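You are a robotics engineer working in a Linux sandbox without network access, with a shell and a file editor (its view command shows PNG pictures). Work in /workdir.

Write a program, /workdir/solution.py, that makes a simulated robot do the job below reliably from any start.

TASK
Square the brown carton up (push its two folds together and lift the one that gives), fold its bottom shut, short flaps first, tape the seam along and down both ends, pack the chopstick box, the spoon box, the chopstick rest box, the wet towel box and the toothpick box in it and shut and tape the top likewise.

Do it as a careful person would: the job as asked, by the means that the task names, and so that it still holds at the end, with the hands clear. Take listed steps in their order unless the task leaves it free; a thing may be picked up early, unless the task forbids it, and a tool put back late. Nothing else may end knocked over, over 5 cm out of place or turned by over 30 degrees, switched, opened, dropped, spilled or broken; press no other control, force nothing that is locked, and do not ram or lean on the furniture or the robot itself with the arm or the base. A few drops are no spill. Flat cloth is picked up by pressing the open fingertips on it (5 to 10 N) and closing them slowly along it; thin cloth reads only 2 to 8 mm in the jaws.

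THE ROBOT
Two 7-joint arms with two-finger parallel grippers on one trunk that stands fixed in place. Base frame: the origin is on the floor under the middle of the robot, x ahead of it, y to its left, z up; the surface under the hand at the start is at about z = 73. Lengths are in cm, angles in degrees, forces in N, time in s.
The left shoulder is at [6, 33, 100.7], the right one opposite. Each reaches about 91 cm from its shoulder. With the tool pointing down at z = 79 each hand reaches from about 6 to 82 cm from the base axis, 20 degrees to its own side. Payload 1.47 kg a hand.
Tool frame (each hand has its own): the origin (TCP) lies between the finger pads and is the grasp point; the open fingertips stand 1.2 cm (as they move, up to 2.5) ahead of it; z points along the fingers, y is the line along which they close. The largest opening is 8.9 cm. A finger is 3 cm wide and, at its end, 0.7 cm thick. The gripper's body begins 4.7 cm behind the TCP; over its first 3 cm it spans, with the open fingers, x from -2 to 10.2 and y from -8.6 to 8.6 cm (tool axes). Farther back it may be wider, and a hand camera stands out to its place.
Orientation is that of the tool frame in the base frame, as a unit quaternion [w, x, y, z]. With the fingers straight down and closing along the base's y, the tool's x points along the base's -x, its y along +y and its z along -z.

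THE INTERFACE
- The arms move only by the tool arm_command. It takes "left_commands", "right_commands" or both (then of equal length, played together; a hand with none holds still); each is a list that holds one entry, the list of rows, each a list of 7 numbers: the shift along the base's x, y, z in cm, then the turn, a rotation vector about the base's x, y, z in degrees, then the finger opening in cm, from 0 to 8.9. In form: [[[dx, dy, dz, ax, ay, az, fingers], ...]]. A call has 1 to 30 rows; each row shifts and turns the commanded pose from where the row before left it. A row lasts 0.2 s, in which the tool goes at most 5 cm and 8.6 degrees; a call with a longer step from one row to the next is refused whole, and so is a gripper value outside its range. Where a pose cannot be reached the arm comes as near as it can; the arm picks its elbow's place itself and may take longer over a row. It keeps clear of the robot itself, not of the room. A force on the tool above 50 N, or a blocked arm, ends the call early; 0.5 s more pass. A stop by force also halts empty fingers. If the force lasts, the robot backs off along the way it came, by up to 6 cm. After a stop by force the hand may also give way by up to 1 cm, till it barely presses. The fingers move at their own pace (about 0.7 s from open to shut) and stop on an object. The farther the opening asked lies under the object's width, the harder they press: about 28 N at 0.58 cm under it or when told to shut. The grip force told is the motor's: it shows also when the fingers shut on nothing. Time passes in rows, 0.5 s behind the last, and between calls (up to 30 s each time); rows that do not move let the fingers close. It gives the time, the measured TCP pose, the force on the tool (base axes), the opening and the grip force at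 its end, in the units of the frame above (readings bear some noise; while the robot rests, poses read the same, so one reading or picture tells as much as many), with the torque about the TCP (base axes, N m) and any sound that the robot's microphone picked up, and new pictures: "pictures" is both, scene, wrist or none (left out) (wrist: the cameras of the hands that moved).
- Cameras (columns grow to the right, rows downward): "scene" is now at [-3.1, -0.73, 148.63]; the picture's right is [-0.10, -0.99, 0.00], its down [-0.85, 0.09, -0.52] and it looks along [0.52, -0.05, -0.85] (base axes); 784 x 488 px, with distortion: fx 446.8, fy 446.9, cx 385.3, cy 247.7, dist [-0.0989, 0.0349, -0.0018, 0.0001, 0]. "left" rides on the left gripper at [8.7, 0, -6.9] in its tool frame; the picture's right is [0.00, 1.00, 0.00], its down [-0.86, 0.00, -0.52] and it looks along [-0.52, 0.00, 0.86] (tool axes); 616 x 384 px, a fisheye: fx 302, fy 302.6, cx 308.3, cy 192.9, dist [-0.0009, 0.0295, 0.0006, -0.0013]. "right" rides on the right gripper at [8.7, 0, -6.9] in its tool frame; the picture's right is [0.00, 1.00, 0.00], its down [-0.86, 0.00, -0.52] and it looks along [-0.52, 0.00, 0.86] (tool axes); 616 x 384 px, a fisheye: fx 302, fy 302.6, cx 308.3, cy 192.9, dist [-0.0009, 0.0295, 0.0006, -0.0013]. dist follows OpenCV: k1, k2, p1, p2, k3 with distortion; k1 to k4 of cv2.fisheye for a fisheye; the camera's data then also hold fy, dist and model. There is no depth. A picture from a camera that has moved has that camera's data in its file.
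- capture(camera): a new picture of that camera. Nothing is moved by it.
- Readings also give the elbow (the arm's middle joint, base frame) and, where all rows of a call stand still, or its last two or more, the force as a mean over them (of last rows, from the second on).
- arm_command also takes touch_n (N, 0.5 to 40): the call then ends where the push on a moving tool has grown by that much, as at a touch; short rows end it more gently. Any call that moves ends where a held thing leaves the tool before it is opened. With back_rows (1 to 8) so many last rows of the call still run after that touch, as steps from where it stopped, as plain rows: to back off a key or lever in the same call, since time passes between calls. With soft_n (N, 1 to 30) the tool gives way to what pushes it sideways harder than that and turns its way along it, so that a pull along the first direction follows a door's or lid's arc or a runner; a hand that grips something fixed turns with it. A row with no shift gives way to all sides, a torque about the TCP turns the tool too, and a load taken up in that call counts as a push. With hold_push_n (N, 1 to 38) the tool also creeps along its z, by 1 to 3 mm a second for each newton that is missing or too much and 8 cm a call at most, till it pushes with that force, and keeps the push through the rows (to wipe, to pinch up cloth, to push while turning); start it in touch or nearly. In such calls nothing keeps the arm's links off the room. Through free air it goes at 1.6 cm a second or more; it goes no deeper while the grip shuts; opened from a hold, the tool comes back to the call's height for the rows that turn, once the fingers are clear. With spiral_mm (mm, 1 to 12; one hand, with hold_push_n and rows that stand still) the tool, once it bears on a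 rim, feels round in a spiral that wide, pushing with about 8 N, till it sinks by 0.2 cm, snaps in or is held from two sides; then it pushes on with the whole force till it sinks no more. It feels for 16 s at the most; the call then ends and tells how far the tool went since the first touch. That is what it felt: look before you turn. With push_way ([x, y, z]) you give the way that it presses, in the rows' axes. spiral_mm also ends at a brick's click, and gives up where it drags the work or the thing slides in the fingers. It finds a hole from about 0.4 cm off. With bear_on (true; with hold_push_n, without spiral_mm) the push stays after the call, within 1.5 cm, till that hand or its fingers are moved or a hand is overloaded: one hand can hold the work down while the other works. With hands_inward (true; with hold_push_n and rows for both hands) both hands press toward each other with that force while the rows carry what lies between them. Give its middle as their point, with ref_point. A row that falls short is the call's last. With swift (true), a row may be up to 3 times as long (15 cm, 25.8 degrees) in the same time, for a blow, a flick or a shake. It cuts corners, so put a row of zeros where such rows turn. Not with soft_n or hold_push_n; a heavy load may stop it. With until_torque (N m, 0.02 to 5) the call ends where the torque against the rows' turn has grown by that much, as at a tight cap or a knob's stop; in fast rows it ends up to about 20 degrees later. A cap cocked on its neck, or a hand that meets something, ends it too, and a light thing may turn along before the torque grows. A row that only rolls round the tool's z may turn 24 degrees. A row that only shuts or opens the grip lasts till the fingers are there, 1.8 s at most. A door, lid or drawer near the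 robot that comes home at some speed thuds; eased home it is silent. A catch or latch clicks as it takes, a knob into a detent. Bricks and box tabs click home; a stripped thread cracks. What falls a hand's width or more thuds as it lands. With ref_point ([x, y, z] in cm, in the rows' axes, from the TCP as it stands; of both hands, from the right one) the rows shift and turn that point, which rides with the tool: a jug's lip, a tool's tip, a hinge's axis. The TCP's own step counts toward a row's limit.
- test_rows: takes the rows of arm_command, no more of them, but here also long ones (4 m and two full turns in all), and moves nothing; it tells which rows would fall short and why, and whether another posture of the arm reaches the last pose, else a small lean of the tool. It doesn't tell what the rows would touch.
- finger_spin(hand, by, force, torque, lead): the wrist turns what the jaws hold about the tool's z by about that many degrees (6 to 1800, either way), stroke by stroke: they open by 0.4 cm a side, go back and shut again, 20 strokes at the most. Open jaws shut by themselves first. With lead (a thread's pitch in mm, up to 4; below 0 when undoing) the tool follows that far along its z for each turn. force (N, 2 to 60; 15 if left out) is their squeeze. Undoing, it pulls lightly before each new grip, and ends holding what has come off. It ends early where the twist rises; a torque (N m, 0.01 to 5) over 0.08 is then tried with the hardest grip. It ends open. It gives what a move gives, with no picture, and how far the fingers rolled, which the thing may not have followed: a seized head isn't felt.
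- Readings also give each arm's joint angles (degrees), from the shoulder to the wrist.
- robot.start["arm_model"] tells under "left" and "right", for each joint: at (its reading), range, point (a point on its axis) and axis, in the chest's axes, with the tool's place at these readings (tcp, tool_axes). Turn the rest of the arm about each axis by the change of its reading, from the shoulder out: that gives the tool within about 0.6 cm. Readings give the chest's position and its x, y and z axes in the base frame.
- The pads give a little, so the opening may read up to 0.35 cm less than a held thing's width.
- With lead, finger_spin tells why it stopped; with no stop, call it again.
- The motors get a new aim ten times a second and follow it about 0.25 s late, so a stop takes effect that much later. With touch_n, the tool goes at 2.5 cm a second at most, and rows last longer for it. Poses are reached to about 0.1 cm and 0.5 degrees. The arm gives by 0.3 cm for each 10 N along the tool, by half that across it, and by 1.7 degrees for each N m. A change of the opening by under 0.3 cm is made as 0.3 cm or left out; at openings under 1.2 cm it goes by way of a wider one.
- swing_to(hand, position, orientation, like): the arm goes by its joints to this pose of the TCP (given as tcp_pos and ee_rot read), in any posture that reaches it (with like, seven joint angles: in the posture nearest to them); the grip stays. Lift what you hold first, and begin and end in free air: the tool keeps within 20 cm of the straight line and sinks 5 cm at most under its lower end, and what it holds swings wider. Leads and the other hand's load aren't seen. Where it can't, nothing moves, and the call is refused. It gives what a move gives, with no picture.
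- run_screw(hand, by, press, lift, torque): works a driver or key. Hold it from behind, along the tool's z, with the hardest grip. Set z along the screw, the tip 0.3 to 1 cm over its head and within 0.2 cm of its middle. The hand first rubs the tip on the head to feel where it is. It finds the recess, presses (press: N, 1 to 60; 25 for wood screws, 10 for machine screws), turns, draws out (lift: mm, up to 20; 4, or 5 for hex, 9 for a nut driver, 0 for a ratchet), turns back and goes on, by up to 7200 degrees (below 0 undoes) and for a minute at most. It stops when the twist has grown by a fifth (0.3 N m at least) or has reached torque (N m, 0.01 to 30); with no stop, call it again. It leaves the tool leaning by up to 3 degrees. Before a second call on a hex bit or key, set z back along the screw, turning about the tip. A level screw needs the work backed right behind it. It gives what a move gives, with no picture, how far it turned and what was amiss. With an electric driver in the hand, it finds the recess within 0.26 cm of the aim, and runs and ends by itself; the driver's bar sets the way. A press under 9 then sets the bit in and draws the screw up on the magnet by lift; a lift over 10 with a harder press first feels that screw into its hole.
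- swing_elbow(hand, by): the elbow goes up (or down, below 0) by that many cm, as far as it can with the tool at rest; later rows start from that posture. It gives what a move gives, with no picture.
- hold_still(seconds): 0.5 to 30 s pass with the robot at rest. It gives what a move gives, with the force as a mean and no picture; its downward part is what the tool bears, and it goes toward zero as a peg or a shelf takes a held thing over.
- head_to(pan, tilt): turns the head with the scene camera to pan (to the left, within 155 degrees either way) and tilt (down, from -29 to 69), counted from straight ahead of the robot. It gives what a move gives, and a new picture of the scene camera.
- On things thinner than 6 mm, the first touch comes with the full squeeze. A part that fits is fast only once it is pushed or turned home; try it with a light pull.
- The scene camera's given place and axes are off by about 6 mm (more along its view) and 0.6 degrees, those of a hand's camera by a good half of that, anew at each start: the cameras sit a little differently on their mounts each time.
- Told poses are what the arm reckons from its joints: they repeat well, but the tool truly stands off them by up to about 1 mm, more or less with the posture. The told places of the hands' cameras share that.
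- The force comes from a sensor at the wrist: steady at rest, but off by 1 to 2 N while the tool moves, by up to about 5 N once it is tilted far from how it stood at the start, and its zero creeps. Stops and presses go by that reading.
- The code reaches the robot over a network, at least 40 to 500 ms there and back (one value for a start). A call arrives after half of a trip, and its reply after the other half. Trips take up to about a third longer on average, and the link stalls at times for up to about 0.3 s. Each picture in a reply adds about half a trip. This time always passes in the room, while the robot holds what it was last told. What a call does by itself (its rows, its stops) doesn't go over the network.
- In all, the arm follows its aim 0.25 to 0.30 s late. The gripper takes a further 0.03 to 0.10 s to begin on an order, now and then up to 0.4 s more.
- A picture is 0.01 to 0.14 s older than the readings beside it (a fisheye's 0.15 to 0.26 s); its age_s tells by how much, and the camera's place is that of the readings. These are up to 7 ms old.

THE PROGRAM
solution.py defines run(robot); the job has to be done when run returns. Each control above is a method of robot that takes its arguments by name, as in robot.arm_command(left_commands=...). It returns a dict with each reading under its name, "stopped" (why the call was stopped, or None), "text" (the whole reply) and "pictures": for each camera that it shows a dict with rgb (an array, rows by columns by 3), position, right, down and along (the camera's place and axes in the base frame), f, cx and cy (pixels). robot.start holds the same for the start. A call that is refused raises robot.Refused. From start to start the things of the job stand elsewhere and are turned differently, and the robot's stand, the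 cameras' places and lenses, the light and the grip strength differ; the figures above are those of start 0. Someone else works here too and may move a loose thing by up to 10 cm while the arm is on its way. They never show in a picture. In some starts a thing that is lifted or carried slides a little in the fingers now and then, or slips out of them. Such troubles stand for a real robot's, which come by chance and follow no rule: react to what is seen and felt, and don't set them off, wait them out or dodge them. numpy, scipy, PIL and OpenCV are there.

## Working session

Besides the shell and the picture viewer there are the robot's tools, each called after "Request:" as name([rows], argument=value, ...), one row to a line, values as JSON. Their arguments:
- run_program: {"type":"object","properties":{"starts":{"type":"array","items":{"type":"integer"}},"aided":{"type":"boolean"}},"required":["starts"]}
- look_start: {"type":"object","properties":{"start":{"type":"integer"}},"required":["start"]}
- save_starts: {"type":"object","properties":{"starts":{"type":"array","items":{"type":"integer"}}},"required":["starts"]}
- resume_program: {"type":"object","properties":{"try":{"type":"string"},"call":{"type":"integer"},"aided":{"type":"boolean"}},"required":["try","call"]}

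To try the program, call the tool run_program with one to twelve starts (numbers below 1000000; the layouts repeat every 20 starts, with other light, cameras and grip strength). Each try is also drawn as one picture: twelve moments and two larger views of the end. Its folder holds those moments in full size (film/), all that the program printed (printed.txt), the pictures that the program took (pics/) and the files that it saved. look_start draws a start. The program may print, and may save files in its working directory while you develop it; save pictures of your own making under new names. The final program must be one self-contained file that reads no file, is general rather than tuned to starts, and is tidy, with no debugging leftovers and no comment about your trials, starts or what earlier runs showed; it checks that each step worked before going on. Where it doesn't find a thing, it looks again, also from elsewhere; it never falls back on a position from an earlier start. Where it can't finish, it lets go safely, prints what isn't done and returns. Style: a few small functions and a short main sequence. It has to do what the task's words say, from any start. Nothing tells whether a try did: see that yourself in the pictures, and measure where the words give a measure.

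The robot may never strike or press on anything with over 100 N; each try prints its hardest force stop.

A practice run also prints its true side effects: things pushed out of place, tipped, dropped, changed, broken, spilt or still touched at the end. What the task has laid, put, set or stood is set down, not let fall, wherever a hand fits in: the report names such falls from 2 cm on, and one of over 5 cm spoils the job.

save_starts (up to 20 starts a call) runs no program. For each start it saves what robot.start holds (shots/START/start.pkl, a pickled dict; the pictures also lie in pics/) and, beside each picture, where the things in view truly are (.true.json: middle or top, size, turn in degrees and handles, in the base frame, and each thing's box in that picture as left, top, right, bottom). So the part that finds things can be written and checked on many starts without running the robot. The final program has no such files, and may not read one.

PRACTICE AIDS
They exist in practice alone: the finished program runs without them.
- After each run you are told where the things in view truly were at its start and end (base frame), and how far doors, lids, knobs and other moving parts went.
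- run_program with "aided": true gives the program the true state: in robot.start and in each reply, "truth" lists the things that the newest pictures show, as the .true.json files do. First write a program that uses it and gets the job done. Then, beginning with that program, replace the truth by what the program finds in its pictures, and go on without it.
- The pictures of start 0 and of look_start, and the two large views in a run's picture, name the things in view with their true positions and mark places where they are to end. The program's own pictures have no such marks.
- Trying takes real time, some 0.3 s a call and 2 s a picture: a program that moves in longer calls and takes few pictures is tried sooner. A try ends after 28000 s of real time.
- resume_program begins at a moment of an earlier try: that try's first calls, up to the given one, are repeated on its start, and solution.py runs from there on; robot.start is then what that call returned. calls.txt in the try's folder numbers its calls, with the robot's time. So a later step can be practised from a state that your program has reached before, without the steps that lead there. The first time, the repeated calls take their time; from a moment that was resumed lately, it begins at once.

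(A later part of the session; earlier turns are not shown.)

```bash
cd /workdir/dev; wc -l *.py; cat mk.sh; cat base.py
```

```text
   255 base.py
   174 base_old.py
    39 cam.py
    18 caps.py
    66 dbg.py
    76 dry.py
    16 dry2.py
    29 e1.py
    14 e2.py
    25 e3.py
    24 ev.py
   108 find.py
    37 flip.py
    55 fold.py
   114 gun.py
    31 k1.py
    42 kin.py
    23 lk.py
    60 m.py
    13 mont.py
    85 pack.py
    30 s1.py
    51 s2.py
   178 see.py
    83 see_old.py
    20 show.py
    69 square.py
    28 t1.py
    17 t2.py
   116 tape.py
     8 truth.py
    28 vt.py
  1932 total
cd /workdir/dev; cat base.py see.py dbg.py find.py square.py flip.py fold.py gun.py tape.py pack.py m.py $1 > ${OUT:-../solution.py}; echo "run = quiet(run)" >> ${OUT:-../solution.py}
import re
from collections import namedtuple
from contextlib import suppress
from functools import lru_cache

import cv2
import numpy as np
from scipy.spatial.transform import Rotation

X, Y, Z = np.eye(3)
HANDS = ('left', 'right')
SIDE = {'left': 1, 'right': -1}
BOARD = 73.8
SHOULDER = {hand: np.array([6, 33 * side, 100.7]) for hand, side in SIDE.items()}


class Trouble(Exception):
    """A step did not work."""


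class OutOfReach(Trouble):
    """An arm cannot take a pose."""


def vec(*a):
    return np.array(a, float)


def unit(v):
    return np.asarray(v, float) / np.linalg.norm(v)


def sin(a):
    return np.sin(np.radians(a))


def cos(a):
    return np.cos(np.radians(a))


def rot(axis, angle):
    return Rotation.from_rotvec(angle * unit(axis), degrees=True).as_matrix()


def frame(along, camera):
    """Tool axes with the fingers along one direction and the hand camera toward another."""
    z = unit(along)
    x = unit(camera - z * (camera @ z))
    return np.column_stack([x, np.cross(z, x), z])


def reach(opening):
    """How far the fingertips stand ahead of the TCP."""
    return np.sqrt(30.25 - (opening / 2 - .81) ** 2) - 2.97


def tips(point, axes, opening, x=0, y=0):
    """Waypoint that brings the spot (x, y) of the fingertips' plane to a point."""
    return point - axes @ vec(x, y, reach(opening)), axes, opening


def shifted(waypoint, shift):
    return (waypoint[0] + shift, *waypoint[1:])


def leg(start, end):
    """Shift and rotation vector from one waypoint to another."""
    return end[0] - start[0], Rotation.from_matrix(end[1] @ start[1].T).as_rotvec(degrees=True)


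def require(condition, trouble):
    if not condition:
        raise Trouble(trouble)


class Arm:
    """Kinematics of one arm, for choosing postures."""

    def __init__(self, start, hand):
        model, chest = start['arm_model'][hand], vec(*start['chest position'])
        self.at, self.range = np.array(model['at']), np.array(model['range'])
        self.points, self.axes = model['point'] + chest, [unit(a) for a in model['axis']]
        self.tcp, self.tool = model['tcp'] + chest, np.transpose(model['tool_axes'])

    def forward(self, q):
        turn, shift, points, axes = np.tile(np.eye(3), (len(q), 1, 1)), np.zeros((len(q), 3)), [], []
        for point, axis, angle in zip(self.points, self.axes, (q - self.at).T):
            points.append(turn @ point + shift)
            axes.append(turn @ axis)
            k, a = np.cross(np.eye(3), axis), angle[:, None, None]
            turn = turn @ (np.eye(3) + sin(a) * k + (1 - cos(a)) * (k @ k))
            shift = points[-1] - turn @ point
        return turn @ self.tcp + shift, turn @ self.tool, np.stack(points, 1), np.stack(axes, 1)

    def inverse(self, waypoint, q, rounds):
        low, high = self.range[:, 0] + 2, self.range[:, 1] - 2
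        for _ in range(rounds):
            tcp, tool, points, axes = self.forward(q)
            miss = np.c_[waypoint[0] - tcp, 20 * Rotation.from_matrix(waypoint[1] @ tool.transpose(0, 2, 1)).as_rotvec()]
            jac = np.concatenate([np.cross(axes, tcp[:, None] - points), 20 * axes], 2)
            free = jac * np.clip(np.minimum(q - low, high - q) / 20, .05, 1)[..., None]
            step = np.degrees(free @ np.linalg.solve(jac.transpose(0, 2, 1) @ free + .5 * np.eye(6), miss[..., None]))[..., 0]
            q = np.clip(q + step * np.minimum(1, 20 / (np.abs(step).max(1, keepdims=True) + 1e-9)), low, high)
        return q, np.linalg.norm(miss, axis=1) < .2

    def plan(self, path, now):
        """Cost and first joint angles of the most comfortable way through the waypoints."""
        q = vec(0, 10, 0, 110, 0, 20, 0) + np.random.default_rng(0).uniform(-1, 1, (90, 7)) * [70, 40, 50, 40, 170, 90, 170]
        ways = np.zeros((len(q), 0, 7))
        for i, waypoint in enumerate(path):
            q, ok = self.inverse(waypoint, q, 15 if i else 40)
            if not ok.any():
                return np.inf, None
            q, ways = q[ok], np.concatenate([ways, q[:, None]], 1)[ok]
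        height = self.forward(ways.reshape(-1, 7))[2][..., 2].reshape(ways.shape).min(1)
        margin = np.minimum(ways - self.range[:, 0], self.range[:, 1] - ways).min((1, 2))
        cost = (25 - np.minimum(margin, 25) + np.abs(ways).max(1) @ [.03, 0, .03, 0, .04, 0, 0]
                + .1 * np.abs(np.diff(ways, axis=1)).max((1, 2), initial=0) + .005 * np.abs(ways[:, 0] - now).sum(1)
                + np.maximum(0, 108 - height[:, 3]) + 2 * np.maximum(0, 90 - height[:, 5]))
        return cost.min(), ways[cost.argmin(), 0]


class Body:
    """The robot, moved through waypoints (TCP position, tool axes, opening)."""

    def __init__(self, robot):
        self.robot, self.state, self.heard, self.seen, self.failures = robot, dict(robot.start), '', {}, 0
        self.arms = {h: Arm(robot.start, h) for h in HANDS}
        self.mount = {h: np.zeros(3) for h in HANDS}
        self.aim = {h: (*self.pose(h), min(self.state[h + '_width'], 8.9)) for h in HANDS}

    def call(self, control, **arguments):
        try:
            reply = control(**arguments)
        except self.robot.Refused as refusal:
            raise Trouble(refusal) from refusal
        self.state.update(reply)
        self.heard += str(reply.get('heard') or '')
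        return reply

    def pose(self, hand):
        return vec(*self.state[hand + '_tcp_pos']), Rotation.from_quat(np.roll(self.state[hand + '_ee_rot'], -1)).as_matrix()

    def force(self, hand):
        return vec(*self.state[hand + '_contact_force'])

    def look(self, camera):
        if camera in HANDS:
            self.wait(.5)
        picture = self.call(self.robot.capture, camera=camera)['pictures'][camera]
        error = self.pose(camera)[1] @ self.mount[camera] if camera in HANDS else 0
        self.seen[camera] = {**picture, 'position': vec(*picture['position']) + error, 'rgb': balanced(picture)}
        return self.seen[camera]

    def wait(self, seconds):
        self.call(self.robot.hold_still, seconds=seconds)

    def grip(self, hand, opening):
        """Move the fingers alone; tell how wide they stand."""
        self.go(hand, *[(*self.aim[hand][:2], opening)] * 3)
        return self.state[hand + '_width']

    def hover(self, hand, waypoint):
        """A pose like the waypoint's, high up on the hand's own side."""
        _, axes, opening = waypoint
        return vec(30, 27 * SIDE[hand], 123) + axes[:, 2] * [14, 10, 4], axes, opening

    def retire(self, *hands):
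        """Lift hands straight up and draw them to their own side, as far as their joints allow."""
        with suppress(OutOfReach):
            self.move({h: [shifted(self.aim[h], Z * np.clip(108 - self.aim[h][0][2], 0, 30)), self.hover(h, self.aim[h])] for h in hands})

    def holds(self, hand):
        return self.state[hand + '_width'] > self.aim[hand][2] + 1

    def let_go(self):
        """Set down whatever the hands hold, right where they are, and retire them."""
        for hand in filter(self.holds, HANDS):
            with suppress(Trouble):
                self.nudge(hand, Z * (BOARD - self.aim[hand][0][2]), step=.5, touch_n=5)
            self.grip(hand, self.state[hand + '_width'] + 1.5)
        self.retire(*HANDS)

    def plan(self, hand, path):
        return self.arms[hand].plan([self.hover(hand, path[0])] + path, self.state[hand + '_joint angles'])

    def prepare(self, hand, path):
        """From a retired pose, swing the arm into a posture that suits all of the waypoints."""
        cost, joints = self.plan(hand, path)
        dbg(self, 'swing', hand, round(cost, 1), None if joints is None else joints.round())
        if joints is None:
            raise OutOfReach(f'the {hand} hand cannot reach its work')
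        places, axes = self.arms[hand].forward(np.linspace(self.state[hand + '_joint angles'], joints, 9)[1:])[:2]
        try:
            self.call(self.robot.swing_to, hand=hand, position=places[-1].tolist(), like=joints.tolist(),
                      orientation=np.roll(Rotation.from_matrix(axes[-1]).as_quat(), 1).tolist())
            self.aim[hand] = (*self.pose(hand), self.aim[hand][2])
        except Trouble:
            dbg(self, 'REFUSED')
            self.go(hand, *[(place, turn, self.aim[hand][2]) for place, turn in zip(places, axes)])

    def move(self, ways, step=4.5, turn=8, holding=False, **options):
        """Lead the hands through their waypoints in step with each other; tell whether a touch ended it."""
        poses, last = [], self.aim
        for stage in zip(*ways.values()):
            legs = {h: leg(last[h], w) for h, w in zip(ways, stage)}
            n = int(np.ceil(max(.1, *(max(np.linalg.norm(d) / step, np.linalg.norm(r) / turn) for d, r in legs.values()))))
            poses += [{h: (last[h][0] + d * k / n, Rotation.from_rotvec(r * k / n, degrees=True).as_matrix() @ last[h][1], w[2])
                       for (h, (d, r)), w in zip(legs.items(), stage)} for k in range(1, n + 1)]
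            last = poses[-1]
        while poses:
            batch, poses = poses[:30], poses[30:]
            rows = {h + '_commands': [[np.r_[(*leg(a[h], b[h]), b[h][2])].tolist() for a, b in zip([self.aim] + batch, batch)]] for h in ways}
            stopped = self.call(self.robot.arm_command, **rows, **options)['stopped']
            if not stopped:
                self.aim.update(batch[-1])
                self.check_arrival(ways)
                continue
            row = min(int((re.findall(r'row (\d+)', stopped) or [len(batch)])[0]), len(batch)) - 1
            self.aim.update({h: (*self.pose(h), batch[row][h][2]) for h in ways})
            if 'as much as was asked' in stopped:
                return True
            dbg(self, 'STOP', stopped[:90])
            if 'left the tool' not in stopped or holding:
                raise Trouble(stopped)
            return self.move({h: [p[h] for p in batch[row:] + poses] for h in ways}, step + .01, turn + .01, **options)
        return False

    def check_arrival(self, hands):
        for hand in hands:
            shift, turn = map(np.linalg.norm, leg(self.pose(hand), self.aim[hand]))
            if max(shift, turn / 4) > 2.2 + .15 * np.linalg.norm(self.force(hand)):
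                dbg(self, 'SHORT', self.aim[hand][0], shift, turn, self.state[hand + '_joint angles'], self.state['text'][:400])
                self.aim[hand] = (*self.pose(hand), self.aim[hand][2])
                raise OutOfReach(f'the {hand} hand fell short of its aim')

    def go(self, hand, *way, **options):
        return self.move({hand: way}, **options)

    def nudge(self, hand, shift, **options):
        return self.go(hand, shifted(self.aim[hand], shift), **options)

    def press(self, hand, way, force, stiffness=25, most=2, rest=0):
        """Creep along a direction until the hand pushes that hard; tell how far it went."""
        gone = 0
        for _ in range(10):
            missing = force + (self.force(hand) - rest) @ way
            step = min(missing / stiffness, most - gone)
            if abs(missing) < .1 * force + .3 or abs(step) < .01:
                break
            gone += step
            self.nudge(hand, way * step, step=.3)
        dbg(self, 'press', hand, force, force - missing, gone)
        require(missing < .45 * force, f'the {hand} hand feels nothing to press on')
        return gone
```

```bash
cd /workdir/dev; cat see.py dbg.py find.py
```

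```text
Thing = namedtuple('Thing', 'name colour parts')
Pose = namedtuple('Pose', 'place yaw thing', defaults=[None])
# Middle and half range of the hue, and the least saturation.
COLOURS = {'teal': (181, 24, .2), 'brown': (36, 19, .19), 'red': (0, 16, .3), 'orange': (14, 29, .5), 'amber': (33, 14, .44),
           'yellow': (52, 14, .4), 'green': (122, 36, .15), 'blue': (226, 20, .35)}


def block(x, y, z, foot=(0, 0, 0)):
    return np.array([(a * x / 2, b * y / 2, c) for a in (-1, 1) for b in (-1, 1) for c in (0, z)]) + foot


def ring(radius, angles, *heights):
    """Points round the axis of the tape gun's reel."""
    return np.array([(7.6 + radius * cos(a), 2.6 + radius * sin(a), z) for a in angles for z in heights])


def carton(across, height, along=24.2):
    return Thing('carton', 'brown', [block(across, along, height)])


MAT = Thing('board', 'teal', [block(35, 92, 0)])
FLAT, TUBE, STANDING = carton(27.2, .9, 41), carton(27.2, 17.6), carton(17.6, 27.2)
HALF_SHUT, LYING, SHUT = carton(17.6, 18.7), carton(18.7, 17.6), carton(17.6, 10.3)
GUN = Thing('tape gun', 'orange', [block(12.8, 2.2, 3.2, (-4.8, 0, 1.4)), ring(5.3, range(0, 360, 15), .5, 5.5)])
BOXES = [Thing('chopstick box', 'red', [block(22.5, 4.2, 3)]), Thing('spoon box', 'blue', [block(14, 5, 3.6)]),
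         Thing('chopstick rest box', 'green', [block(11, 4.5, 3)]), Thing('wet towel box', 'white', [block(12.5, 5, 3.6)]),
         Thing('toothpick box', 'yellow', [block(7.5, 4.2, 3.2)])]
# How the gun can lie: its roll, pitch and height, and the colours that some of its points then show from above.
ATTITUDES = {'on its back': (0, 0, 3, [('red', ring(2, range(0, 360, 45), 2.5)), ('amber', ring(4.5, range(0, 360, 20), 2.5))]),
             'upside down': (180, 0, 3, [('grey', [(x, y - x / 8, -2.8) for x in (2, 5, 8, 11) for y in (.3, 3)]),
                                         ('amber', ring(4.5, range(30, 160, 12), -2.5))]),
             'on its edge': (-90, 17, 5.4, [('amber', ring(5.3, range(190, 330, 20), -1.6, 1.6)), ('amber', [(17, -2, 0), (15, 0, 0)])])}


def size(thing):
    return np.ptp(thing.parts[0], axis=0)


def corners(pose):
    return pose.place + np.concatenate(pose.thing.parts) @ rot(Z, pose.yaw).T


def pixels(picture, points):
    """Where points of the base frame show in a picture; -1 where they do not."""
    q = (points - picture['position']) @ np.transpose([picture['right'], picture['down'], picture['along']])
    k, ahead = picture.get('dist', np.zeros(5)), q[..., 2:] > .3 * np.linalg.norm(q, axis=-1, keepdims=True)
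    spot = q[..., :2] / np.where(ahead, q[..., 2:], 1)
    r = np.linalg.norm(spot, axis=-1, keepdims=True) + 1e-9
    if picture.get('model') == 'fisheye':
        spot *= np.arctan(r) / r * np.polyval([*k[::-1], 1], np.arctan(r) ** 2)
    else:
        spot = spot * np.polyval([k[4], k[1], k[0], 1], r * r) + 2 * spot * (spot @ [[k[3]], [k[2]]]) + r * r * [k[3], k[2]]
    spot = spot * [picture['f'], picture.get('fy', picture['f'])] + [picture['cx'], picture['cy']]
    return np.where(ahead, spot, -1).astype(np.float32)


def blur(image, width):
    return cv2.GaussianBlur(np.float32(image), (0, 0), width)


def tint(picture, colour):
    """How much each pixel looks like a colour, from 0 to 1; plain is neither red nor amber, and grey not teal either."""
    if colour in ('plain', 'grey'):
        return np.clip(1 - tint(picture, 'red') - tint(picture, 'amber') - (colour == 'grey') * tint(picture, 'teal'), 0, 1)
    hue, saturation, value = cv2.split(cv2.cvtColor(blur(picture['rgb'], .7), cv2.COLOR_RGB2HSV))
    if colour == 'white':
        teal = tint(picture, 'teal') * value
        board = (blur(teal * value, 20) + 255) / (blur(teal, 20) + 1)
        return np.clip((value / board - 1.15) / .35, 0, 1) * np.clip((.38 - saturation) / .1, 0, 1)
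    middle, spread, least = COLOURS[colour]
    margins = (spread - abs((hue - middle + 180) % 360 - 180)) / 8, (saturation - least) / .12, (value - 18) / 12
    return np.clip(np.add(margins, .5), 0, 1).prod(0)


def balanced(picture):
    """A picture's pixels without the colour cast that the board shows."""
    board = picture['rgb'][tint(picture, 'teal') > .7]
    cast = np.median(board, 0) / [.58, 1, 1.02] if len(board) > 3000 else np.ones(3)
    return np.float32(picture['rgb'] * (cast[1] / cast))


def plan_view(picture, colour, middle, cell, half):
    """The picture laid out on the level plane through a point: the colour's tint, a shade that is 1 for the colour,
    0 for the board and a half for all else, and which cells are in view."""
    own = tint(picture, colour)
    layers = np.dstack([own, own if colour == 'teal' else (own + 1 - tint(picture, 'teal')) / 2, np.ones_like(own)])
    columns, rows = [np.arange(-n, n + 1) * cell for n in np.broadcast_to(half, 2)]
    spots = pixels(picture, middle + rows[:, None, None] * Y + columns[:, None] * X)
    own, shade, seen = cv2.split(cv2.remap(np.float32(layers), spots, None, cv2.INTER_LINEAR))
    return own, shade, cv2.erode(seen, np.ones((5, 5)))


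def silhouette(picture, pose, middle, cell, half):
    """The cells of a plan view that a thing covers."""
    mask, eye = np.zeros((2 * half + 1,) * 2, np.uint8), picture['position'] - middle
    for part in pose.thing.parts:
        rays = pose.place + part @ rot(Z, pose.yaw).T - picture['position']
        outline = cv2.convexHull(np.float32((eye - rays * eye[2] / rays[:, 2:])[:, :2] / cell + half))
        cv2.fillConvexPoly(mask, np.int32(outline * 16), 1, cv2.LINE_8, 4)
    return np.float32(mask)


def bounds(pose):
    """The point above a thing's place at the height of its top, and a radius that holds its silhouette."""
    points = np.concatenate(pose.thing.parts)
    return pose.place + Z * points[:, 2].max(), 1.3 * np.linalg.norm(points, axis=1).max()


def match(picture, guess, span=(14, 14), turns=range(-30, 31, 5), cell=.5):
    """The pose within a span and some turns of a guess at which a thing's silhouette stands out best, and its score."""
    middle, radius = bounds(guess)
    half, steps, scores = round(radius / cell) + 9, np.int32(np.divide(span, cell)), []
    own, shade, seen = plan_view(picture, guess.thing.colour, middle, cell, half + steps)
    for turn in turns:
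        mask = silhouette(picture, guess._replace(yaw=guess.yaw + turn), middle, cell, half)
        edge = mask - blur(mask, 3)
        fill = cv2.matchTemplate(own, mask, cv2.TM_CCORR) / mask.sum()
        scores.append(cv2.matchTemplate((shade - .5) * seen, edge, cv2.TM_CCORR) / (edge * mask).sum() * np.clip(.3 + fill, 0, 1))
    best, row, column = np.unravel_index(np.argmax(scores), np.shape(scores))
    return Pose(guess.place + vec(*([column, row] - steps), 0) * cell, guess.yaw + turns[best], guess.thing), np.max(scores)


def fit(picture, pose, cell=.1):
    """Fit a thing's outline, which may swell or shrink, to the edges near it; return the pose and a quality from 0 to 1."""
    for window in (16, 10):
        middle, radius = bounds(pose)
        half, offsets = round(radius / cell) + 20, np.arange(-window, window + 1)
        own, shade, seen = plan_view(picture, pose.thing.colour, middle, cell, half)
        mask = silhouette(picture, pose, middle, cell, half)
        rim = np.concatenate(cv2.findContours(np.uint8(mask), cv2.RETR_EXTERNAL, cv2.CHAIN_APPROX_NONE)[0])[::3, 0]
        normals = -np.dstack(np.gradient(blur(mask, 4))[::-1])[rim[:, 1], rim[:, 0]]
        normals /= np.linalg.norm(normals, axis=1, keepdims=True) + 1e-9
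        rays, arms = np.float32(rim[:, None] + offsets[:, None] * normals[:, None]), (rim - half) * cell
        profiles = cv2.remap(blur(shade, 1.5), rays, None, cv2.INTER_LINEAR)
        drops = (profiles[:, :-4] - profiles[:, 4:]) * cv2.remap(seen, rays, None, cv2.INTER_NEAREST)[:, 4:]
        misses, strength = offsets[2:-2][drops.argmax(1)] * cell, np.clip(drops.max(1) / .3, 0, 1) ** 2
        slopes = np.c_[normals, np.radians(arms[:, 0] * normals[:, 1] - arms[:, 1] * normals[:, 0]), (normals @ rot(Z, pose.yaw)[:2, :2]) ** 2]
        weights = strength
        for tolerance in (1, .7, .5, .3, .2, .2):
            change = np.linalg.solve(slopes.T * weights @ slopes + np.diag([.3, .3, .01, 20, 20]), slopes.T * weights @ misses)
            weights = strength / (1 + ((misses - slopes @ change) / tolerance) ** 4)
        pose = Pose(pose.place + vec(*change[:2], 0), pose.yaw + change[2], pose.thing)
    return pose, weights.mean() * min(1, .3 + np.average(own, weights=mask))


def showing(picture, colour, pose):
    """The square centimetres of a thing's silhouette in which a colour shows, as a mask."""
    middle, radius = bounds(pose)
    return silhouette(picture, pose, middle, 1, round(radius)) * (plan_view(picture, colour, middle, 1, round(radius))[0] > .7)


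def gun_marks(attitude):
    """Groups of points on and beside the gun in some attitude, each with the colour that it shows."""
    roll, pitch, height, marks = ATTITUDES[attitude]
    marks = [(colour, points @ (rot(Y, -pitch) @ rot(X, roll)).T + Z * height)
             for colour, points in [('red', np.outer(range(-10, -1), X)), *marks]]
    handle = marks[0][1]
    return marks + [('plain', np.r_[handle[::2] + 3.3 * Y, handle[::2] - 3.3 * Y, handle[:2] - 4 * X])]


def spot_gun(pictures, middle):
    """Score, attitude and pose of the gun that fit some pictures best, on the level round a point."""
    @lru_cache(None)
    def layer(colour, height):
        views = [plan_view(picture, colour, middle + Z * height, .5, (92, 156)) for picture in pictures]
        return sum(own * seen for own, _, seen in views) / (sum(seen for *_, seen in views) + .1)

    def fill(colour, points):
        return np.mean([layer(colour, z // 2)[40 + y:273 + y, 40 + x:145 + x] for x, y, z in np.int32(np.round(points * 2))], 0)

    def trial(attitude, yaw):
        scores = blur(np.prod([.1 + fill(colour, points @ rot(Z, yaw).T) for colour, points in gun_marks(attitude)], 0), 1)
        row, column = np.unravel_index(scores.argmax(), scores.shape)
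        return scores.max(), attitude, Pose(middle + vec(column - 52, row - 116, 0) / 2, yaw, GUN)

    return max((trial(attitude, yaw) for attitude in ATTITUDES for yaw in range(-172, 188, 4)), key=lambda found: found[0])


import pickle
np.set_printoptions(precision=1, suppress=True, linewidth=200)
LOG, SEEN = [], {}
def truths(b): return {t['name']: t for t in b.state.get('truth') or []}
def label(th): return [k for k, v in {**{f'BOXES[{i}]': x for i, x in enumerate(BOXES)}, **globals()}.items() if v is th][0]
def true_pose(b, th):
    T = truths(b); n = {'board': 'teal prep board', 'carton': 'brown carton', 'tape gun': 'red tape gun'}.get(th.name, th.name)
    if n not in T: return None
    t = T[n]; c = vec(*t['centre'][:2], BOARD); y = t['yaw']
    if th.name == 'tape gun': return Pose(c + rot(Z, y) @ vec(-4.1, -1.7 * cos(t['tilt']), 0), y, th)
    if th.name not in ('board', 'carton'): return Pose(c, y, th)
    y = y % 180 - 90; R = rot(Z, y)
    if th is MAT or th is TUBE: return Pose(c, y, th)
    if th is FLAT: return Pose(c + R @ vec(0, -8.8, 0), y, th)
    if th is LYING: return Pose(c + R @ vec(-4.15, 0, 0), y, th)
    return Pose(c + R @ vec(8.7 if t['centre'][2] > 84 else -8.7, 0, 0), y, th)
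def AID(b, pose, tol=2):
    t = true_pose(b, pose.thing)
    if t is None or pose.thing is GUN: return pose
    d = (t.yaw - pose.yaw + 90) % 180 - 90
    if np.linalg.norm(t.place - pose.place) > tol or abs(d) > 5 * tol: print('   AIDED'); return Pose(t.place, pose.yaw + d, pose.thing)
    return pose
def dbg(b, tag, *a):
    l = b.state; head = '%5.0f %s' % (l['t'], tag)
    for n, t in truths(b).items():
        if n.endswith(('box', 'gun', 'carton')):
            if n in SEEN and np.linalg.norm(np.subtract(SEEN[n], t['centre'])) > 1.5 and n != 'brown carton' and t['centre'][2] < 81: print('      moved', n, SEEN[n], t['centre'], t['yaw'], t['tilt'])
            SEEN[n] = t['centre']
    if a and isinstance(a[0], Pose):
        p, q = a; th = p.thing; t = true_pose(b, th); cam = LASTCAM[0]
        print(head, label(th), p.place[:2], round(p.yaw, 1), 'q', ' '.join('%.2f' % x for x in np.ravel(q)), 'err', None if t is None else np.r_[(p.place - t.place)[:2], (p.yaw - t.yaw + 90) % 180 - 90])
        LOG.append(dict(tag=tag, t=l['t'], thing=label(th), pose=tuple(p)[:2], true=t and tuple(t)[:2], picture={**b.seen[cam], 'rgb': LASTCAM[1]}, truth=truths(b), q=q))
        pickle.dump(LOG[-1], open('look%03d.pkl' % len(LOG), 'wb')); LOG[-1] = None
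    elif tag == 'angles':
        if 'truth' not in b.robot.start: return
        b.call(b.robot.capture, camera='scene'); T = truths(b); g = lambda n: T.get('brown carton ' + n, {}).get('now', '-'); c = T.get('brown carton', {})
        print(head, 'W', g('left wall'), g('right wall'), g('back wall'), 'B', *[g(k + ' bottom flap') for k in ('left', 'right', 'front', 'back')], 'T', *[g(k + ' top flap') for k in ('left', 'right', 'front', 'back')], *[c.get(k) for k in ('centre', 'yaw', 'tilt')])
    elif tag == 'gun':
        if 'truth' not in b.robot.start: return
        b.call(b.robot.capture, camera='right'); t = truths(b).get('red tape gun'); p, R = b.pose('right')
        print(head, t and (vec(*t['centre']) - p) @ R, t and t['tilt'], 'T', l['right_torque'], 'F', l['right_contact_force'])
    elif tag == 'box':
        if 'truth' not in b.robot.start: return
        b.call(b.robot.capture, camera=a[1]); t = truths(b).get(a[0]); c = truths(b).get('brown carton inside', {})
        print(head, a[0], t and (t['centre'], t['yaw'], t['tilt']), 'tcp', b.pose(a[1])[0], 'carton', c.get('centre', c.get('top')), c.get('yaw'))
    elif tag == 'spot':
        t = truths(b).get('red tape gun'); print(head, round(float(a[0]), 2), a[1], a[2].place, a[2].yaw, 'truth', t and (t['centre'], t['yaw'], t['tilt']))
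        LOG.append(None); pickle.dump(dict(pictures=a[3], board=tuple(a[4])[:2], found=(a[0], a[1], tuple(a[2])[:2]), truth=t), open('spot%03d.pkl' % len(LOG), 'wb'))
    elif tag == 'press': print(head, a[0], a[1], np.round(a[2:], 1))
    elif tag in ('swing', 'STOP', 'SHORT', 'REFUSED', 'bare', 'area'):
        print(head, *a)
    else:
        print(head, *[round(x, 2) if isinstance(x, float) else x for x in a], *[f"{h[0]}{b.pose(h)[0].round(1)}F{np.round(l[h + '_contact_force']).astype(int)}w{l[h + '_width']:.1f}" for h in HANDS if b.pose(h)[0][2] < 116])
LASTCAM, _look = [None, None], Body.look
def _noting(b, camera):
    picture = _look(b, camera); LASTCAM[:] = camera, b.state['pictures'][camera]['rgb']; return picture
Body.look = _noting
def quiet(f):
    def g(robot):
        try: f(robot)
        except BaseException:
            import traceback; print(traceback.format_exc()[-900:])
        print(' ' * 2500)
    return g


def viewpoints(hand, pose, camera=X):
    """Waypoints within reach from which a hand's camera looks down on a thing, the steepest view first."""
    points, views = corners(pose), []
    top = (points.max(0) + points.min(0)) * [.5, .5, 0] + Z * points[:, 2].max()
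    for slant in (0, -19, 19, 35):
        axes = frame(camera * sin(23 - slant) - Z * cos(23 - slant), camera)
        tcp = top + 32 * (camera * sin(slant) + Z * cos(slant)) - axes @ vec(8.7, 0, -6.9)
        if 26 < np.linalg.norm(tcp - 24.5 * axes[:, 2] - SHOULDER[hand]) < 66:
            views.append((tcp, axes, 8.9))
    require(views, f'the {pose.thing.name} is out of reach')
    return views


def overview(body, hand, pose, number):
    """A picture from one of the viewpoints high above a pose; the hand ends retired."""
    views = viewpoints(hand, pose._replace(place=pose.place + Z * 10))
    view = views[number % len(views)]
    body.prepare(hand, [view])
    body.go(hand, view)
    picture = body.look(hand)
    body.retire(hand)
    return picture


def find(body, guess, sure=.25, hands=('right',), **search):
    """Search for a thing with the head camera and, unless it shows clearly there, with the hands' cameras too."""
    pictures, poses = [], []
    for camera in ('scene', *hands):
        side = Pose(vec(guess.place[0], 28 * SIDE.get(camera, 0), BOARD), 0, guess.thing)
        pictures.append(overview(body, camera, side, body.failures) if camera in HANDS else body.look(camera))
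        poses.append(match(pictures[-1], guess, **search)[0])
        scores = [sum(match(picture, pose, (4, 4), (-6, 0, 6))[1] for picture in pictures) for pose in poses]
        dbg(body, 'find', poses[-1], scores)
        if max(scores) > sure + .1 * body.failures:
            break
    require(max(scores) > .2, f'the {guess.thing.name} is not to be seen')
    return poses[np.argmax(scores)]


def find_gun(body, board, top=0):
    """The gun's attitude and pose. Unless it plainly lies on its back on the right, look twice more, also on the carton's top."""
    pictures, lane = [body.look('scene')], Pose(board.place - 28 * Y, 0, GUN)
    score, attitude, gun = spot_gun(pictures, board.place)
    dbg(body, 'spot', score, attitude, gun, pictures, board)
    if score < .6 or attitude != 'on its back' or gun.place[1] > board.place[1] - 20:
        for number in range(2):
            pictures.append(overview(body, 'right', gun if score > .3 else lane, number + body.failures))
            score, attitude, gun = max((spot_gun(pictures, board.place + Z * up) for up in {0, top}), key=lambda found: found[0])
            dbg(body, 'spot', score, attitude, gun, pictures, board)
    require(score > .25, 'the tape gun is not to be seen')
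    return attitude, gun


def survey(body, hand, pose, camera=X):
    """Measure a thing's pose with a hand's camera, changing the view until the outline fits well."""
    for number, least in enumerate((.5, .45, .4, .35, .3)):
        views = viewpoints(hand, pose, camera)
        body.go(hand, views[number % len(views)])
        picture = body.look(hand)
        found, quality = fit(picture, match(picture, pose)[0])
        dbg(body, 'survey', found, quality)
        if quality > least:
            if np.linalg.norm(found.place - pose.place) < 6:
                return found
            pose = found
    raise Trouble(f'the {pose.thing.name} is not where it was seen')


def moved(body, pose):
    """Whether the board has come to show where the head camera last saw a thing."""
    before = showing(body.seen['scene'], pose.thing.colour, pose)
    bare = np.sum(before * showing(body.look('scene'), 'teal', pose))
    dbg(body, 'bare', pose.thing.name, bare)
    return bare > 3


def approach(body, hand, pose, above, camera=X):
    """Survey a thing and lead the hand to waypoints above it, once more if it has been moved meanwhile."""
    for _ in range(2):
        pose = survey(body, hand, pose, camera)
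        body.go(hand, *above(pose))
        if not moved(body, pose):
            break
    return pose


def measure(body, guess):
    """Find the carton and survey it with the right hand, which ends retired."""
    pose = find(body, guess)
    body.prepare('right', viewpoints('right', pose)[:1])
    pose = survey(body, 'right', pose)
    body.retire('right')
    return pose


def calibrate(body, gun):
    """Learn how far the right camera sits off its told place by surveying the gun from two sides; return the gun's pose."""
    body.prepare('right', [viewpoints('right', gun, camera)[0] for camera in (Y, X, -Y)])
    gun = survey(body, 'right', gun, Y)
    body.go('right', viewpoints('right', gun)[0])
    error = (gun.place - survey(body, 'right', gun, -Y).place) / 2
    if np.linalg.norm(error) < 1:
        body.mount['right'] = error @ body.pose('right')[1]
    dbg(body, 'mount', body.mount['right'] * 10)
    body.go('right', viewpoints('right', gun)[0])
    return gun._replace(place=gun.place - error)
```

```bash
cd /workdir/dev; cat square.py flip.py fold.py gun.py
```

```text
def square(body, board):
    """Open the flat carton into a tube that lies on a long wall."""
    flat = measure(body, board._replace(thing=FLAT))
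    across, along = rot(Z, flat.yaw)[:, :2].T

    def finger(hand, point, lean=0):
        return tips(point + Z * .7 * sin(lean), frame(-Z * cos(lean) - SIDE[hand] * along * sin(lean), across), 0)

    def lift(angle, loaded=1):
        load, lean = loaded * np.interp(angle, [12, 22, 40], [give, .7 * give, .25]), np.interp(angle, [15, 35], [0, 20])
        depth = np.interp(angle, [15, 45], [0, 1])
        point = right + along * (17 * (1 - cos(angle)) + load + (depth + 1) * sin(lean)) + Z * (17 * sin(angle) - .6 - depth)
        return finger('left', left - along * load), finger('right', point, lean)

    def carry(angle, press=0):
        load, slide = np.interp(angle, [15, 40, 80, 90], [.5, .7, .3, 0]), np.interp(angle, [45, 70], [0, 6])
        fold = left - along * (24.7 + .8 * sin(angle) + 17 * cos(angle) + slide - load) + Z * (17 * sin(angle) - .8 - press)
        fold += along * (.62 if angle < 70 else 1.3 * cos(angle) / sin(angle))
        return (finger('left', left - along * slide, np.interp(angle, [50, 80], [0, 25])),
                tips(fold, frame(along * sin(20) - Z * cos(20), across), 5, y=2.5))

    def both(pairs, **options):
        body.move(dict(zip(HANDS, zip(*pairs))), turn=4, **options)
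        dbg(body, 'both')

    def beside(hand, out, up, lean=0):
        return finger(hand, flat.place - across * 2.8 + along * SIDE[hand] * (20.8 + out) + Z * up, lean)

    for h in HANDS:
        body.prepare(h, [beside(h, -3, 10), beside(h, 2, 0), beside(h, -13, 12, 20)])
    body.move({h: [beside(h, -3, 10), beside(h, -3, 5)] for h in HANDS})
    require(not moved(body, flat), 'the carton has been moved')
    require(not body.move({h: [beside(h, -3, 2.2)] for h in HANDS}, touch_n=6), 'something lies on the carton')
    body.move({h: [beside(h, 2.8, 2.2), beside(h, 1.6, 1.8)] for h in HANDS}, step=1)
    for h in HANDS:
        for _ in range(3):
            if body.pose(h)[0][2] - reach(0) > BOARD + .5:
                body.go(h, beside(h, 1.6, -.8), step=.3, touch_n=6)
                dbg(body, 'board', h)
        require(abs(body.pose(h)[0][2] - reach(0) - BOARD) < .5, 'no room beside the fold')
        body.nudge(h, Z * .2)
    require(body.nudge('right', along * 3.5, step=.25, touch_n=5), 'no carton between the fingers')
    left, right = [body.pose(h)[0] - Z * reach(0) for h in HANDS]
    dbg(body, 'gap', (left - right) @ along)
    require(abs((left - right) @ along - 43) < .8, 'the fingers are not on the folds')
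    give = 0
    for _ in range(4):
        squeeze = (body.force('left') - body.force('right')) @ along / 2
        if squeeze < 27:
            give += (30 - squeeze) / 22
            both([lift(2)], step=.4)
    both([lift(a) for a in (*np.arange(2.7, 9, .7), 10, 12, 14, 17, 20, 24)], step=.9)
    both([lift(a) for a in range(28, 65, 4)], step=.9)
    dbg(body, 'angles')
    both([lift(a, 0) for a in range(55, 10, -10)], step=2)
    fork = shifted(carry(15)[1], -along * 2)
    body.go('right', shifted(body.aim['right'], Z * 8 - along * .5), shifted(fork, Z * 8), fork, step=3)
    both([carry(a) for a in range(15, 85, 5)], step=1)
    body.go('right', carry(82, .8)[1], step=.3)
    body.go('left', shifted(body.aim['left'], along * 6 + Z * 14), shifted(body.aim['left'], along * 18 + Z * 22), step=3)
    body.go('right', *[carry(a, np.interp(a, [90, 120], [.8, .5]))[1] for a in (*range(85, 135, 5), 133, 135, 137, 138)], step=1)
    dbg(body, 'held')
    body.wait(12)
    body.go('right', *[carry(a)[1] for a in (130, 120, 110, 100, 94, 89)], step=1.5)
    body.go('right', shifted(body.aim['right'], Z * 1.5 - along), shifted(body.aim['right'], Z * 6 - along * 3), step=1.5)
    body.retire(*HANDS)
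    dbg(body, 'angles')


def flip(body, guess, goal):
    """Press the end walls between both hands and roll the carton a quarter turn away from the robot."""
    start = measure(body, guess)
    depth, _, height = size(start.thing) / 2

    def grip(hand, share, out=0, up=0):
        heading = rot(Z, start.yaw + share * (goal.yaw - start.yaw))
        roll, along = heading @ rot(Y, 90 * share), heading[:, 1] * SIDE[hand]
        middle = start.place + share * (goal.place - start.place) + Z * (height * cos(90 * share) + depth * sin(90 * share) + up)
        slant = roll @ rot(Y, -45) @ -Z
        return tips(middle + along * (12.4 + out) - roll[:, 0] * 1.2, frame(slant * sin(30) - along * cos(30), -slant), 3, x=1.5)

    def arc(hand, out):
        return [grip(hand, share, out, 1.5) for share in np.linspace(0, 1, 7)]

    for h in HANDS:
        body.prepare(h, [grip(h, 0, 10, 18), grip(h, 0, 3), *arc(h, 0)[::2], grip(h, 1, 8, 14)])
    body.move({h: [grip(h, 0, 10, 18), grip(h, 0, 9, 11)] for h in HANDS})
    require(not moved(body, start), 'the carton has been moved')
    require(not body.move({h: [grip(h, 0, 6, 2), grip(h, 0, 3)] for h in HANDS}, touch_n=12), 'something is in the way of the hands')
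    out, rest = -.4, body.force('left') - body.force('right')
    for _ in range(6):
        body.move({h: [grip(h, 0, out)] for h in HANDS}, step=.5)
        squeeze = (body.force('left') - body.force('right') - rest) @ rot(Z, start.yaw)[:, 1] / 2
        dbg(body, 'squeeze', out, squeeze)
        if squeeze > 11:
            break
        out -= (14 - squeeze) / 24
    require(squeeze > 11, 'no carton between the hands')
    body.move({h: arc(h, out) for h in HANDS}, step=2, turn=6, holding=True)
    body.move({h: [grip(h, 1, out, -1.5)] for h in HANDS}, step=.25, touch_n=3)
    dbg(body, 'down', body.pose('left')[0][2] - grip('left', 1)[0][2])
    body.move({h: [shifted(body.aim[h], rot(Z, goal.yaw)[:, 1] * SIDE[h] * 3)] for h in HANDS}, step=.7)
    body.move({h: [grip(h, 1, 5, 4), grip(h, 1, 10, 16)] for h in HANDS})
    body.retire(*HANDS)


def on_rim(pose):
    """Function that gives the point so far along, across and above the middle of the rim that the flaps fold over."""
    return lambda along, across, up: pose.place + rot(Z, pose.yaw) @ vec(across, along, size(pose.thing)[2] + up)


def leaning(hand, pose, angle, camera):
    return frame(rot(Z, pose.yaw) @ (-Z * cos(angle) - SIDE[hand] * Y * sin(angle)), rot(Z, pose.yaw) @ camera)


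def fold(body, guess, shape):
    """Fold the short flaps in and crease the long ones over them, so that the carton takes that shape once they are pressed."""
    pose = measure(body, guess)
    rim = on_rim(pose._replace(thing=shape))

    def short(hand, angle, off=0, up=0, lean=15):
        off += .2 + 1.5 * abs(cos(angle + lean))
        spot = rim(SIDE[hand] * (12.2 - 5 * sin(angle) + off * cos(angle)), -3.5, 5 * cos(angle) - .4 + up + off * sin(angle))
        return tips(spot, leaning(hand, pose, lean, SIDE[hand] * Y), 0)

    def both_short(along, up):
        return tips(rim(along, 3.6, up), leaning('left', pose, np.interp(up, [6, 13], [0, 22]), X), 8.9)

    def edge(side, along, angle, up=0):
        spot = rim(along, side * (8.9 - 8.5 * sin(angle)), 8.5 * cos(angle) + .2 * sin(angle) + .4 + up)
        return tips(spot, leaning('right', pose, 38, X), 0)

    def crease(side, along):
        body.go('right', edge(side, along, 0, 4), edge(side, along, 0, .8))
        require(body.go('right', edge(side, along, 0, -1.2), step=.3, touch_n=3), 'no flap under the finger')
        require(body.press('right', -Z, 16, most=2.3) < 2.2, 'the finger has slid off the flap')
        level = body.aim['right'][0][2] - edge(side, along, 0)[0][2]
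        body.go('right', *[edge(side, along, a, level) for a in (5, 10, 16, 22, 28, 35, 42, 50, 58)], step=.6)
        if side < 0:
            body.go('left', both_short(0, 6), both_short(0, 12), both_short(15, 15))
        body.go('right', *[edge(side, along, a) for a in (68, 78, 89)], step=1)
        body.go('right', *[edge(side, along, a, .5) for a in (70, 55, 40)], edge(side, along, 30, 5), step=2)
        dbg(body, 'angles')

    body.prepare('left', [short('left', 0, 4, 12), short('left', 0), short('left', 104), both_short(4, 12), both_short(0, 0)])
    body.prepare('right', [short('right', 0, 4, 12), short('right', 0), short('right', 104), edge(-1, -9.4, 0), edge(1, 0, 0)])
    body.move({h: [short(h, 0, 4, 12), short(h, 0, 2.5, 6)] for h in HANDS})
    require(not moved(body, pose), 'the carton has been moved')
    body.move({h: [short(h, 0, 2)] for h in HANDS})
    body.move({h: [short(h, a) for a in range(0, 105, 13)] for h in HANDS}, step=1)
    dbg(body, 'angles')
    body.go('right', short('right', 102, lean=35))
    body.go('left', short('left', 60, 1), short('left', 60, 1, 12), both_short(4, 13), both_short(2.5, 7))
    body.go('left', both_short(2.5, 0), both_short(0, 0), both_short(0, -1), step=1)
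    body.go('right', short('right', 90, 2, lean=35), shifted(short('right', 90, 12, lean=35), rim(-8, 0, 0) - rim(0, 0, 0)), edge(-1, -12, 0, 6))
    dbg(body, 'angles')
    crease(-1, -9.4)
    crease(1, 0)
    body.retire(*HANDS)


def gun_grip(gun, opening, up=0, ahead=.8):
    heading = rot(Z, gun.yaw)[:, 0]
    return gun.place + heading * ahead + Z * (3 + up), frame(-Z, heading), opening


def tipped(gun, pitch):
    """Waypoint that holds the gun's handle raised while its nose rests on the board."""
    place, axes, _ = gun_grip(gun, 0, 18.4 * sin(pitch) + 3.1 * (cos(pitch) - 1))
    return place, axes @ rot(Y, -pitch), 0


def wielding(gun, pose):
    """Way that tips the gun up on its nose and turns it round, right of the carton, toward the side from which it works."""
    turn = [(Pose(pose.place + vec(2, -25.5, 0) - 6 * rot(Z, yaw)[:, 0], yaw), np.interp(yaw, [90, 160], [30, 66]))
            for yaw in np.linspace(gun.yaw, 160, 19)]
    stand, pitch = turn[0]
    tip = [(Pose(gun.place + (stand.place - gun.place) * share ** 2, gun.yaw), pitch * share) for share in np.arange(1, 12) / 12]
    return [tipped(*stage) for stage in tip + turn]


def roller_in_hand(body):
    """Where the roller lies in the tool's frame, judged by the dark ring on the reel right before the hand's camera."""
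    picture, (tcp, axes) = body.look('right'), body.pose('right')
    shade = np.log(blur(picture['rgb'][..., 0], 1.5) + 8)
    dark = np.minimum(cv2.morphologyEx(shade, cv2.MORPH_BLACKHAT, np.ones((21, 21))), .5)
    points = np.array([(3.5 * cos(a), 3.5 * sin(a), 0) for a in range(70, 291, 5)] + [(11.4, 6, 2.5)])
    seat, rng = vec(7.3, -2.6, -2.5, 0), np.random.default_rng(0)
    for width in (9, 6, 4, 3, 2, 1.5, 1):
        seats = seat + rng.uniform(-width, width, (4000, 4)) * [.17, .08, .15, 2]
        spots = seats[:, None, :3] + points @ Rotation.from_rotvec(-seats[:, 3:] * Y, degrees=True).as_matrix()
        best = cv2.remap(blur(dark, width), pixels(picture, tcp + spots[:, :-1] @ axes.T), None, cv2.INTER_LINEAR).mean(1).argmax()
        seat = seats[best]
    return spots[best, -1]


def take_gun(body, gun, pose, work=()):
    """Slide the jaws up the handle as far as the reel and wield the gun; tell where its roller seemed to lie when gripped."""
    heading = rot(Z, gun.yaw)[:, 0]
    body.prepare('right', [viewpoints('right', gun, heading)[0], gun_grip(gun, 6), *wielding(gun, pose)[5::6], *work])
    gun = approach(body, 'right', gun, lambda gun: [gun_grip(gun, 6, up, -1.5) for up in (14, 11)], heading)
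    require(not body.go('right', gun_grip(gun, 6, .6, -1.5), step=.6, touch_n=5), 'something is in the way of the handle')
    body.grip('right', 2.8)
    body.go('right', *[gun_grip(gun, 2.8, .6, a) for a in (1.6, 1.6, .8)], gun_grip(gun, 2.8), step=.6)
    require(1.7 < body.grip('right', 0) < 2.7, 'the handle is not in the jaws')
    dbg(body, 'grip', body.state['right_finger_force'])
    seat = roller_in_hand(body)
    dbg(body, 'gun')
    body.go('right', *wielding(gun, pose), step=1.5, holding=True)
    dbg(body, 'gun')
    body.nudge('right', Z * 4, step=2, holding=True)
    return seat


def put_gun(body, home, pose):
    """Turn the gun back and lay it down where it was at first."""
    way = [shifted(waypoint, Z * .7) for waypoint in wielding(home, pose)[::-1]]
    body.go('right', shifted(way[0], Z * 4), holding=True)
    body.go('right', *way[:-6], step=1.5, holding=True)
    body.go('right', *way[-6:], gun_grip(home, 0, .7), gun_grip(home, 0, -1), step=.4, touch_n=7)
    dbg(body, 'gun down', body.aim['right'][0][2] - gun_grip(home, 0)[0][2])
    body.grip('right', 6)
    body.retire('right')


def topple(body, gun):
    """Push a gun that stands on its edge over onto its back."""
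    heading, left = rot(Z, gun.yaw)[:, :2].T
    axes = frame(-Z, heading if heading[0] > 0 else -heading)
    way = [tips(gun.place + heading * 8 + left * aside + Z * up, axes, 0) for aside, up in ((5.5, 26), (5.5, 14), (5.5, 9), (-4, 9))]
    body.prepare('right', way)
    body.go('right', *way[:2])
    body.go('right', *way[2:], step=.5, touch_n=10)
    dbg(body, 'toppled')
    body.retire('right')


def fetch(body, gun, pose, roll):
    """Carry the gun to the right of the carton and set it down there, rolled about its handle."""
    def held(yaw, aside, up, angle=0):
        place, axes, _ = gun_grip(Pose(pose.place - Y * aside - 4 * rot(Z, yaw)[:, 0], yaw), 0, up, -2.5)
        return place, rot(X, angle) @ axes, 0

    clear = 4 if gun.place[1] < pose.place[1] - 14 else size(pose.thing)[2] + 10
    above = [gun_grip(gun, 7.5, up, -2.5) for up in (clear + 16, 8, 0)]
    way = [gun_grip(gun, 0, clear + BOARD - gun.place[2], -2.5), *[held(gun.yaw * share, 29, clear) for share in (1, .5, 0)],
           held(0, 26, 7, roll / 2), held(0, 24, 7, roll)]
    body.prepare('right', above + way)
    body.go('right', *above[:2])
    body.go('right', above[2], step=.6, touch_n=5)
    require(1.7 < body.grip('right', 0) < 3.6, 'the handle is not in the jaws')
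    body.go('right', *way, step=2, holding=True)
    body.go('right', held(0, 24, -1, roll), step=.4, touch_n=3)
    dbg(body, 'fetched')
    body.grip('right', 8.9)
    body.nudge('right', body.aim['right'][1][:, 2] * -7, step=1)
    body.retire('right')


def tidy_gun(body, board, home, pose):
    """See to it that the gun lies on its back in its own place; return its pose."""
    for _ in range(6):
        attitude, gun = find_gun(body, board, size(pose.thing)[2])
        if attitude == 'on its edge':
            topple(body, gun)
        elif attitude == 'upside down' or gun.place[1] > pose.place[1] - 14:
            fetch(body, gun, pose, 78 if attitude == 'upside down' else 0)
        elif abs(gun.yaw - home.yaw) > 20 or np.linalg.norm(gun.place - home.place) > 4.5:
            take_gun(body, gun, pose)
            put_gun(body, home, pose)
        else:
            return gun
    raise Trouble('the tape gun does not stay in its place')
```

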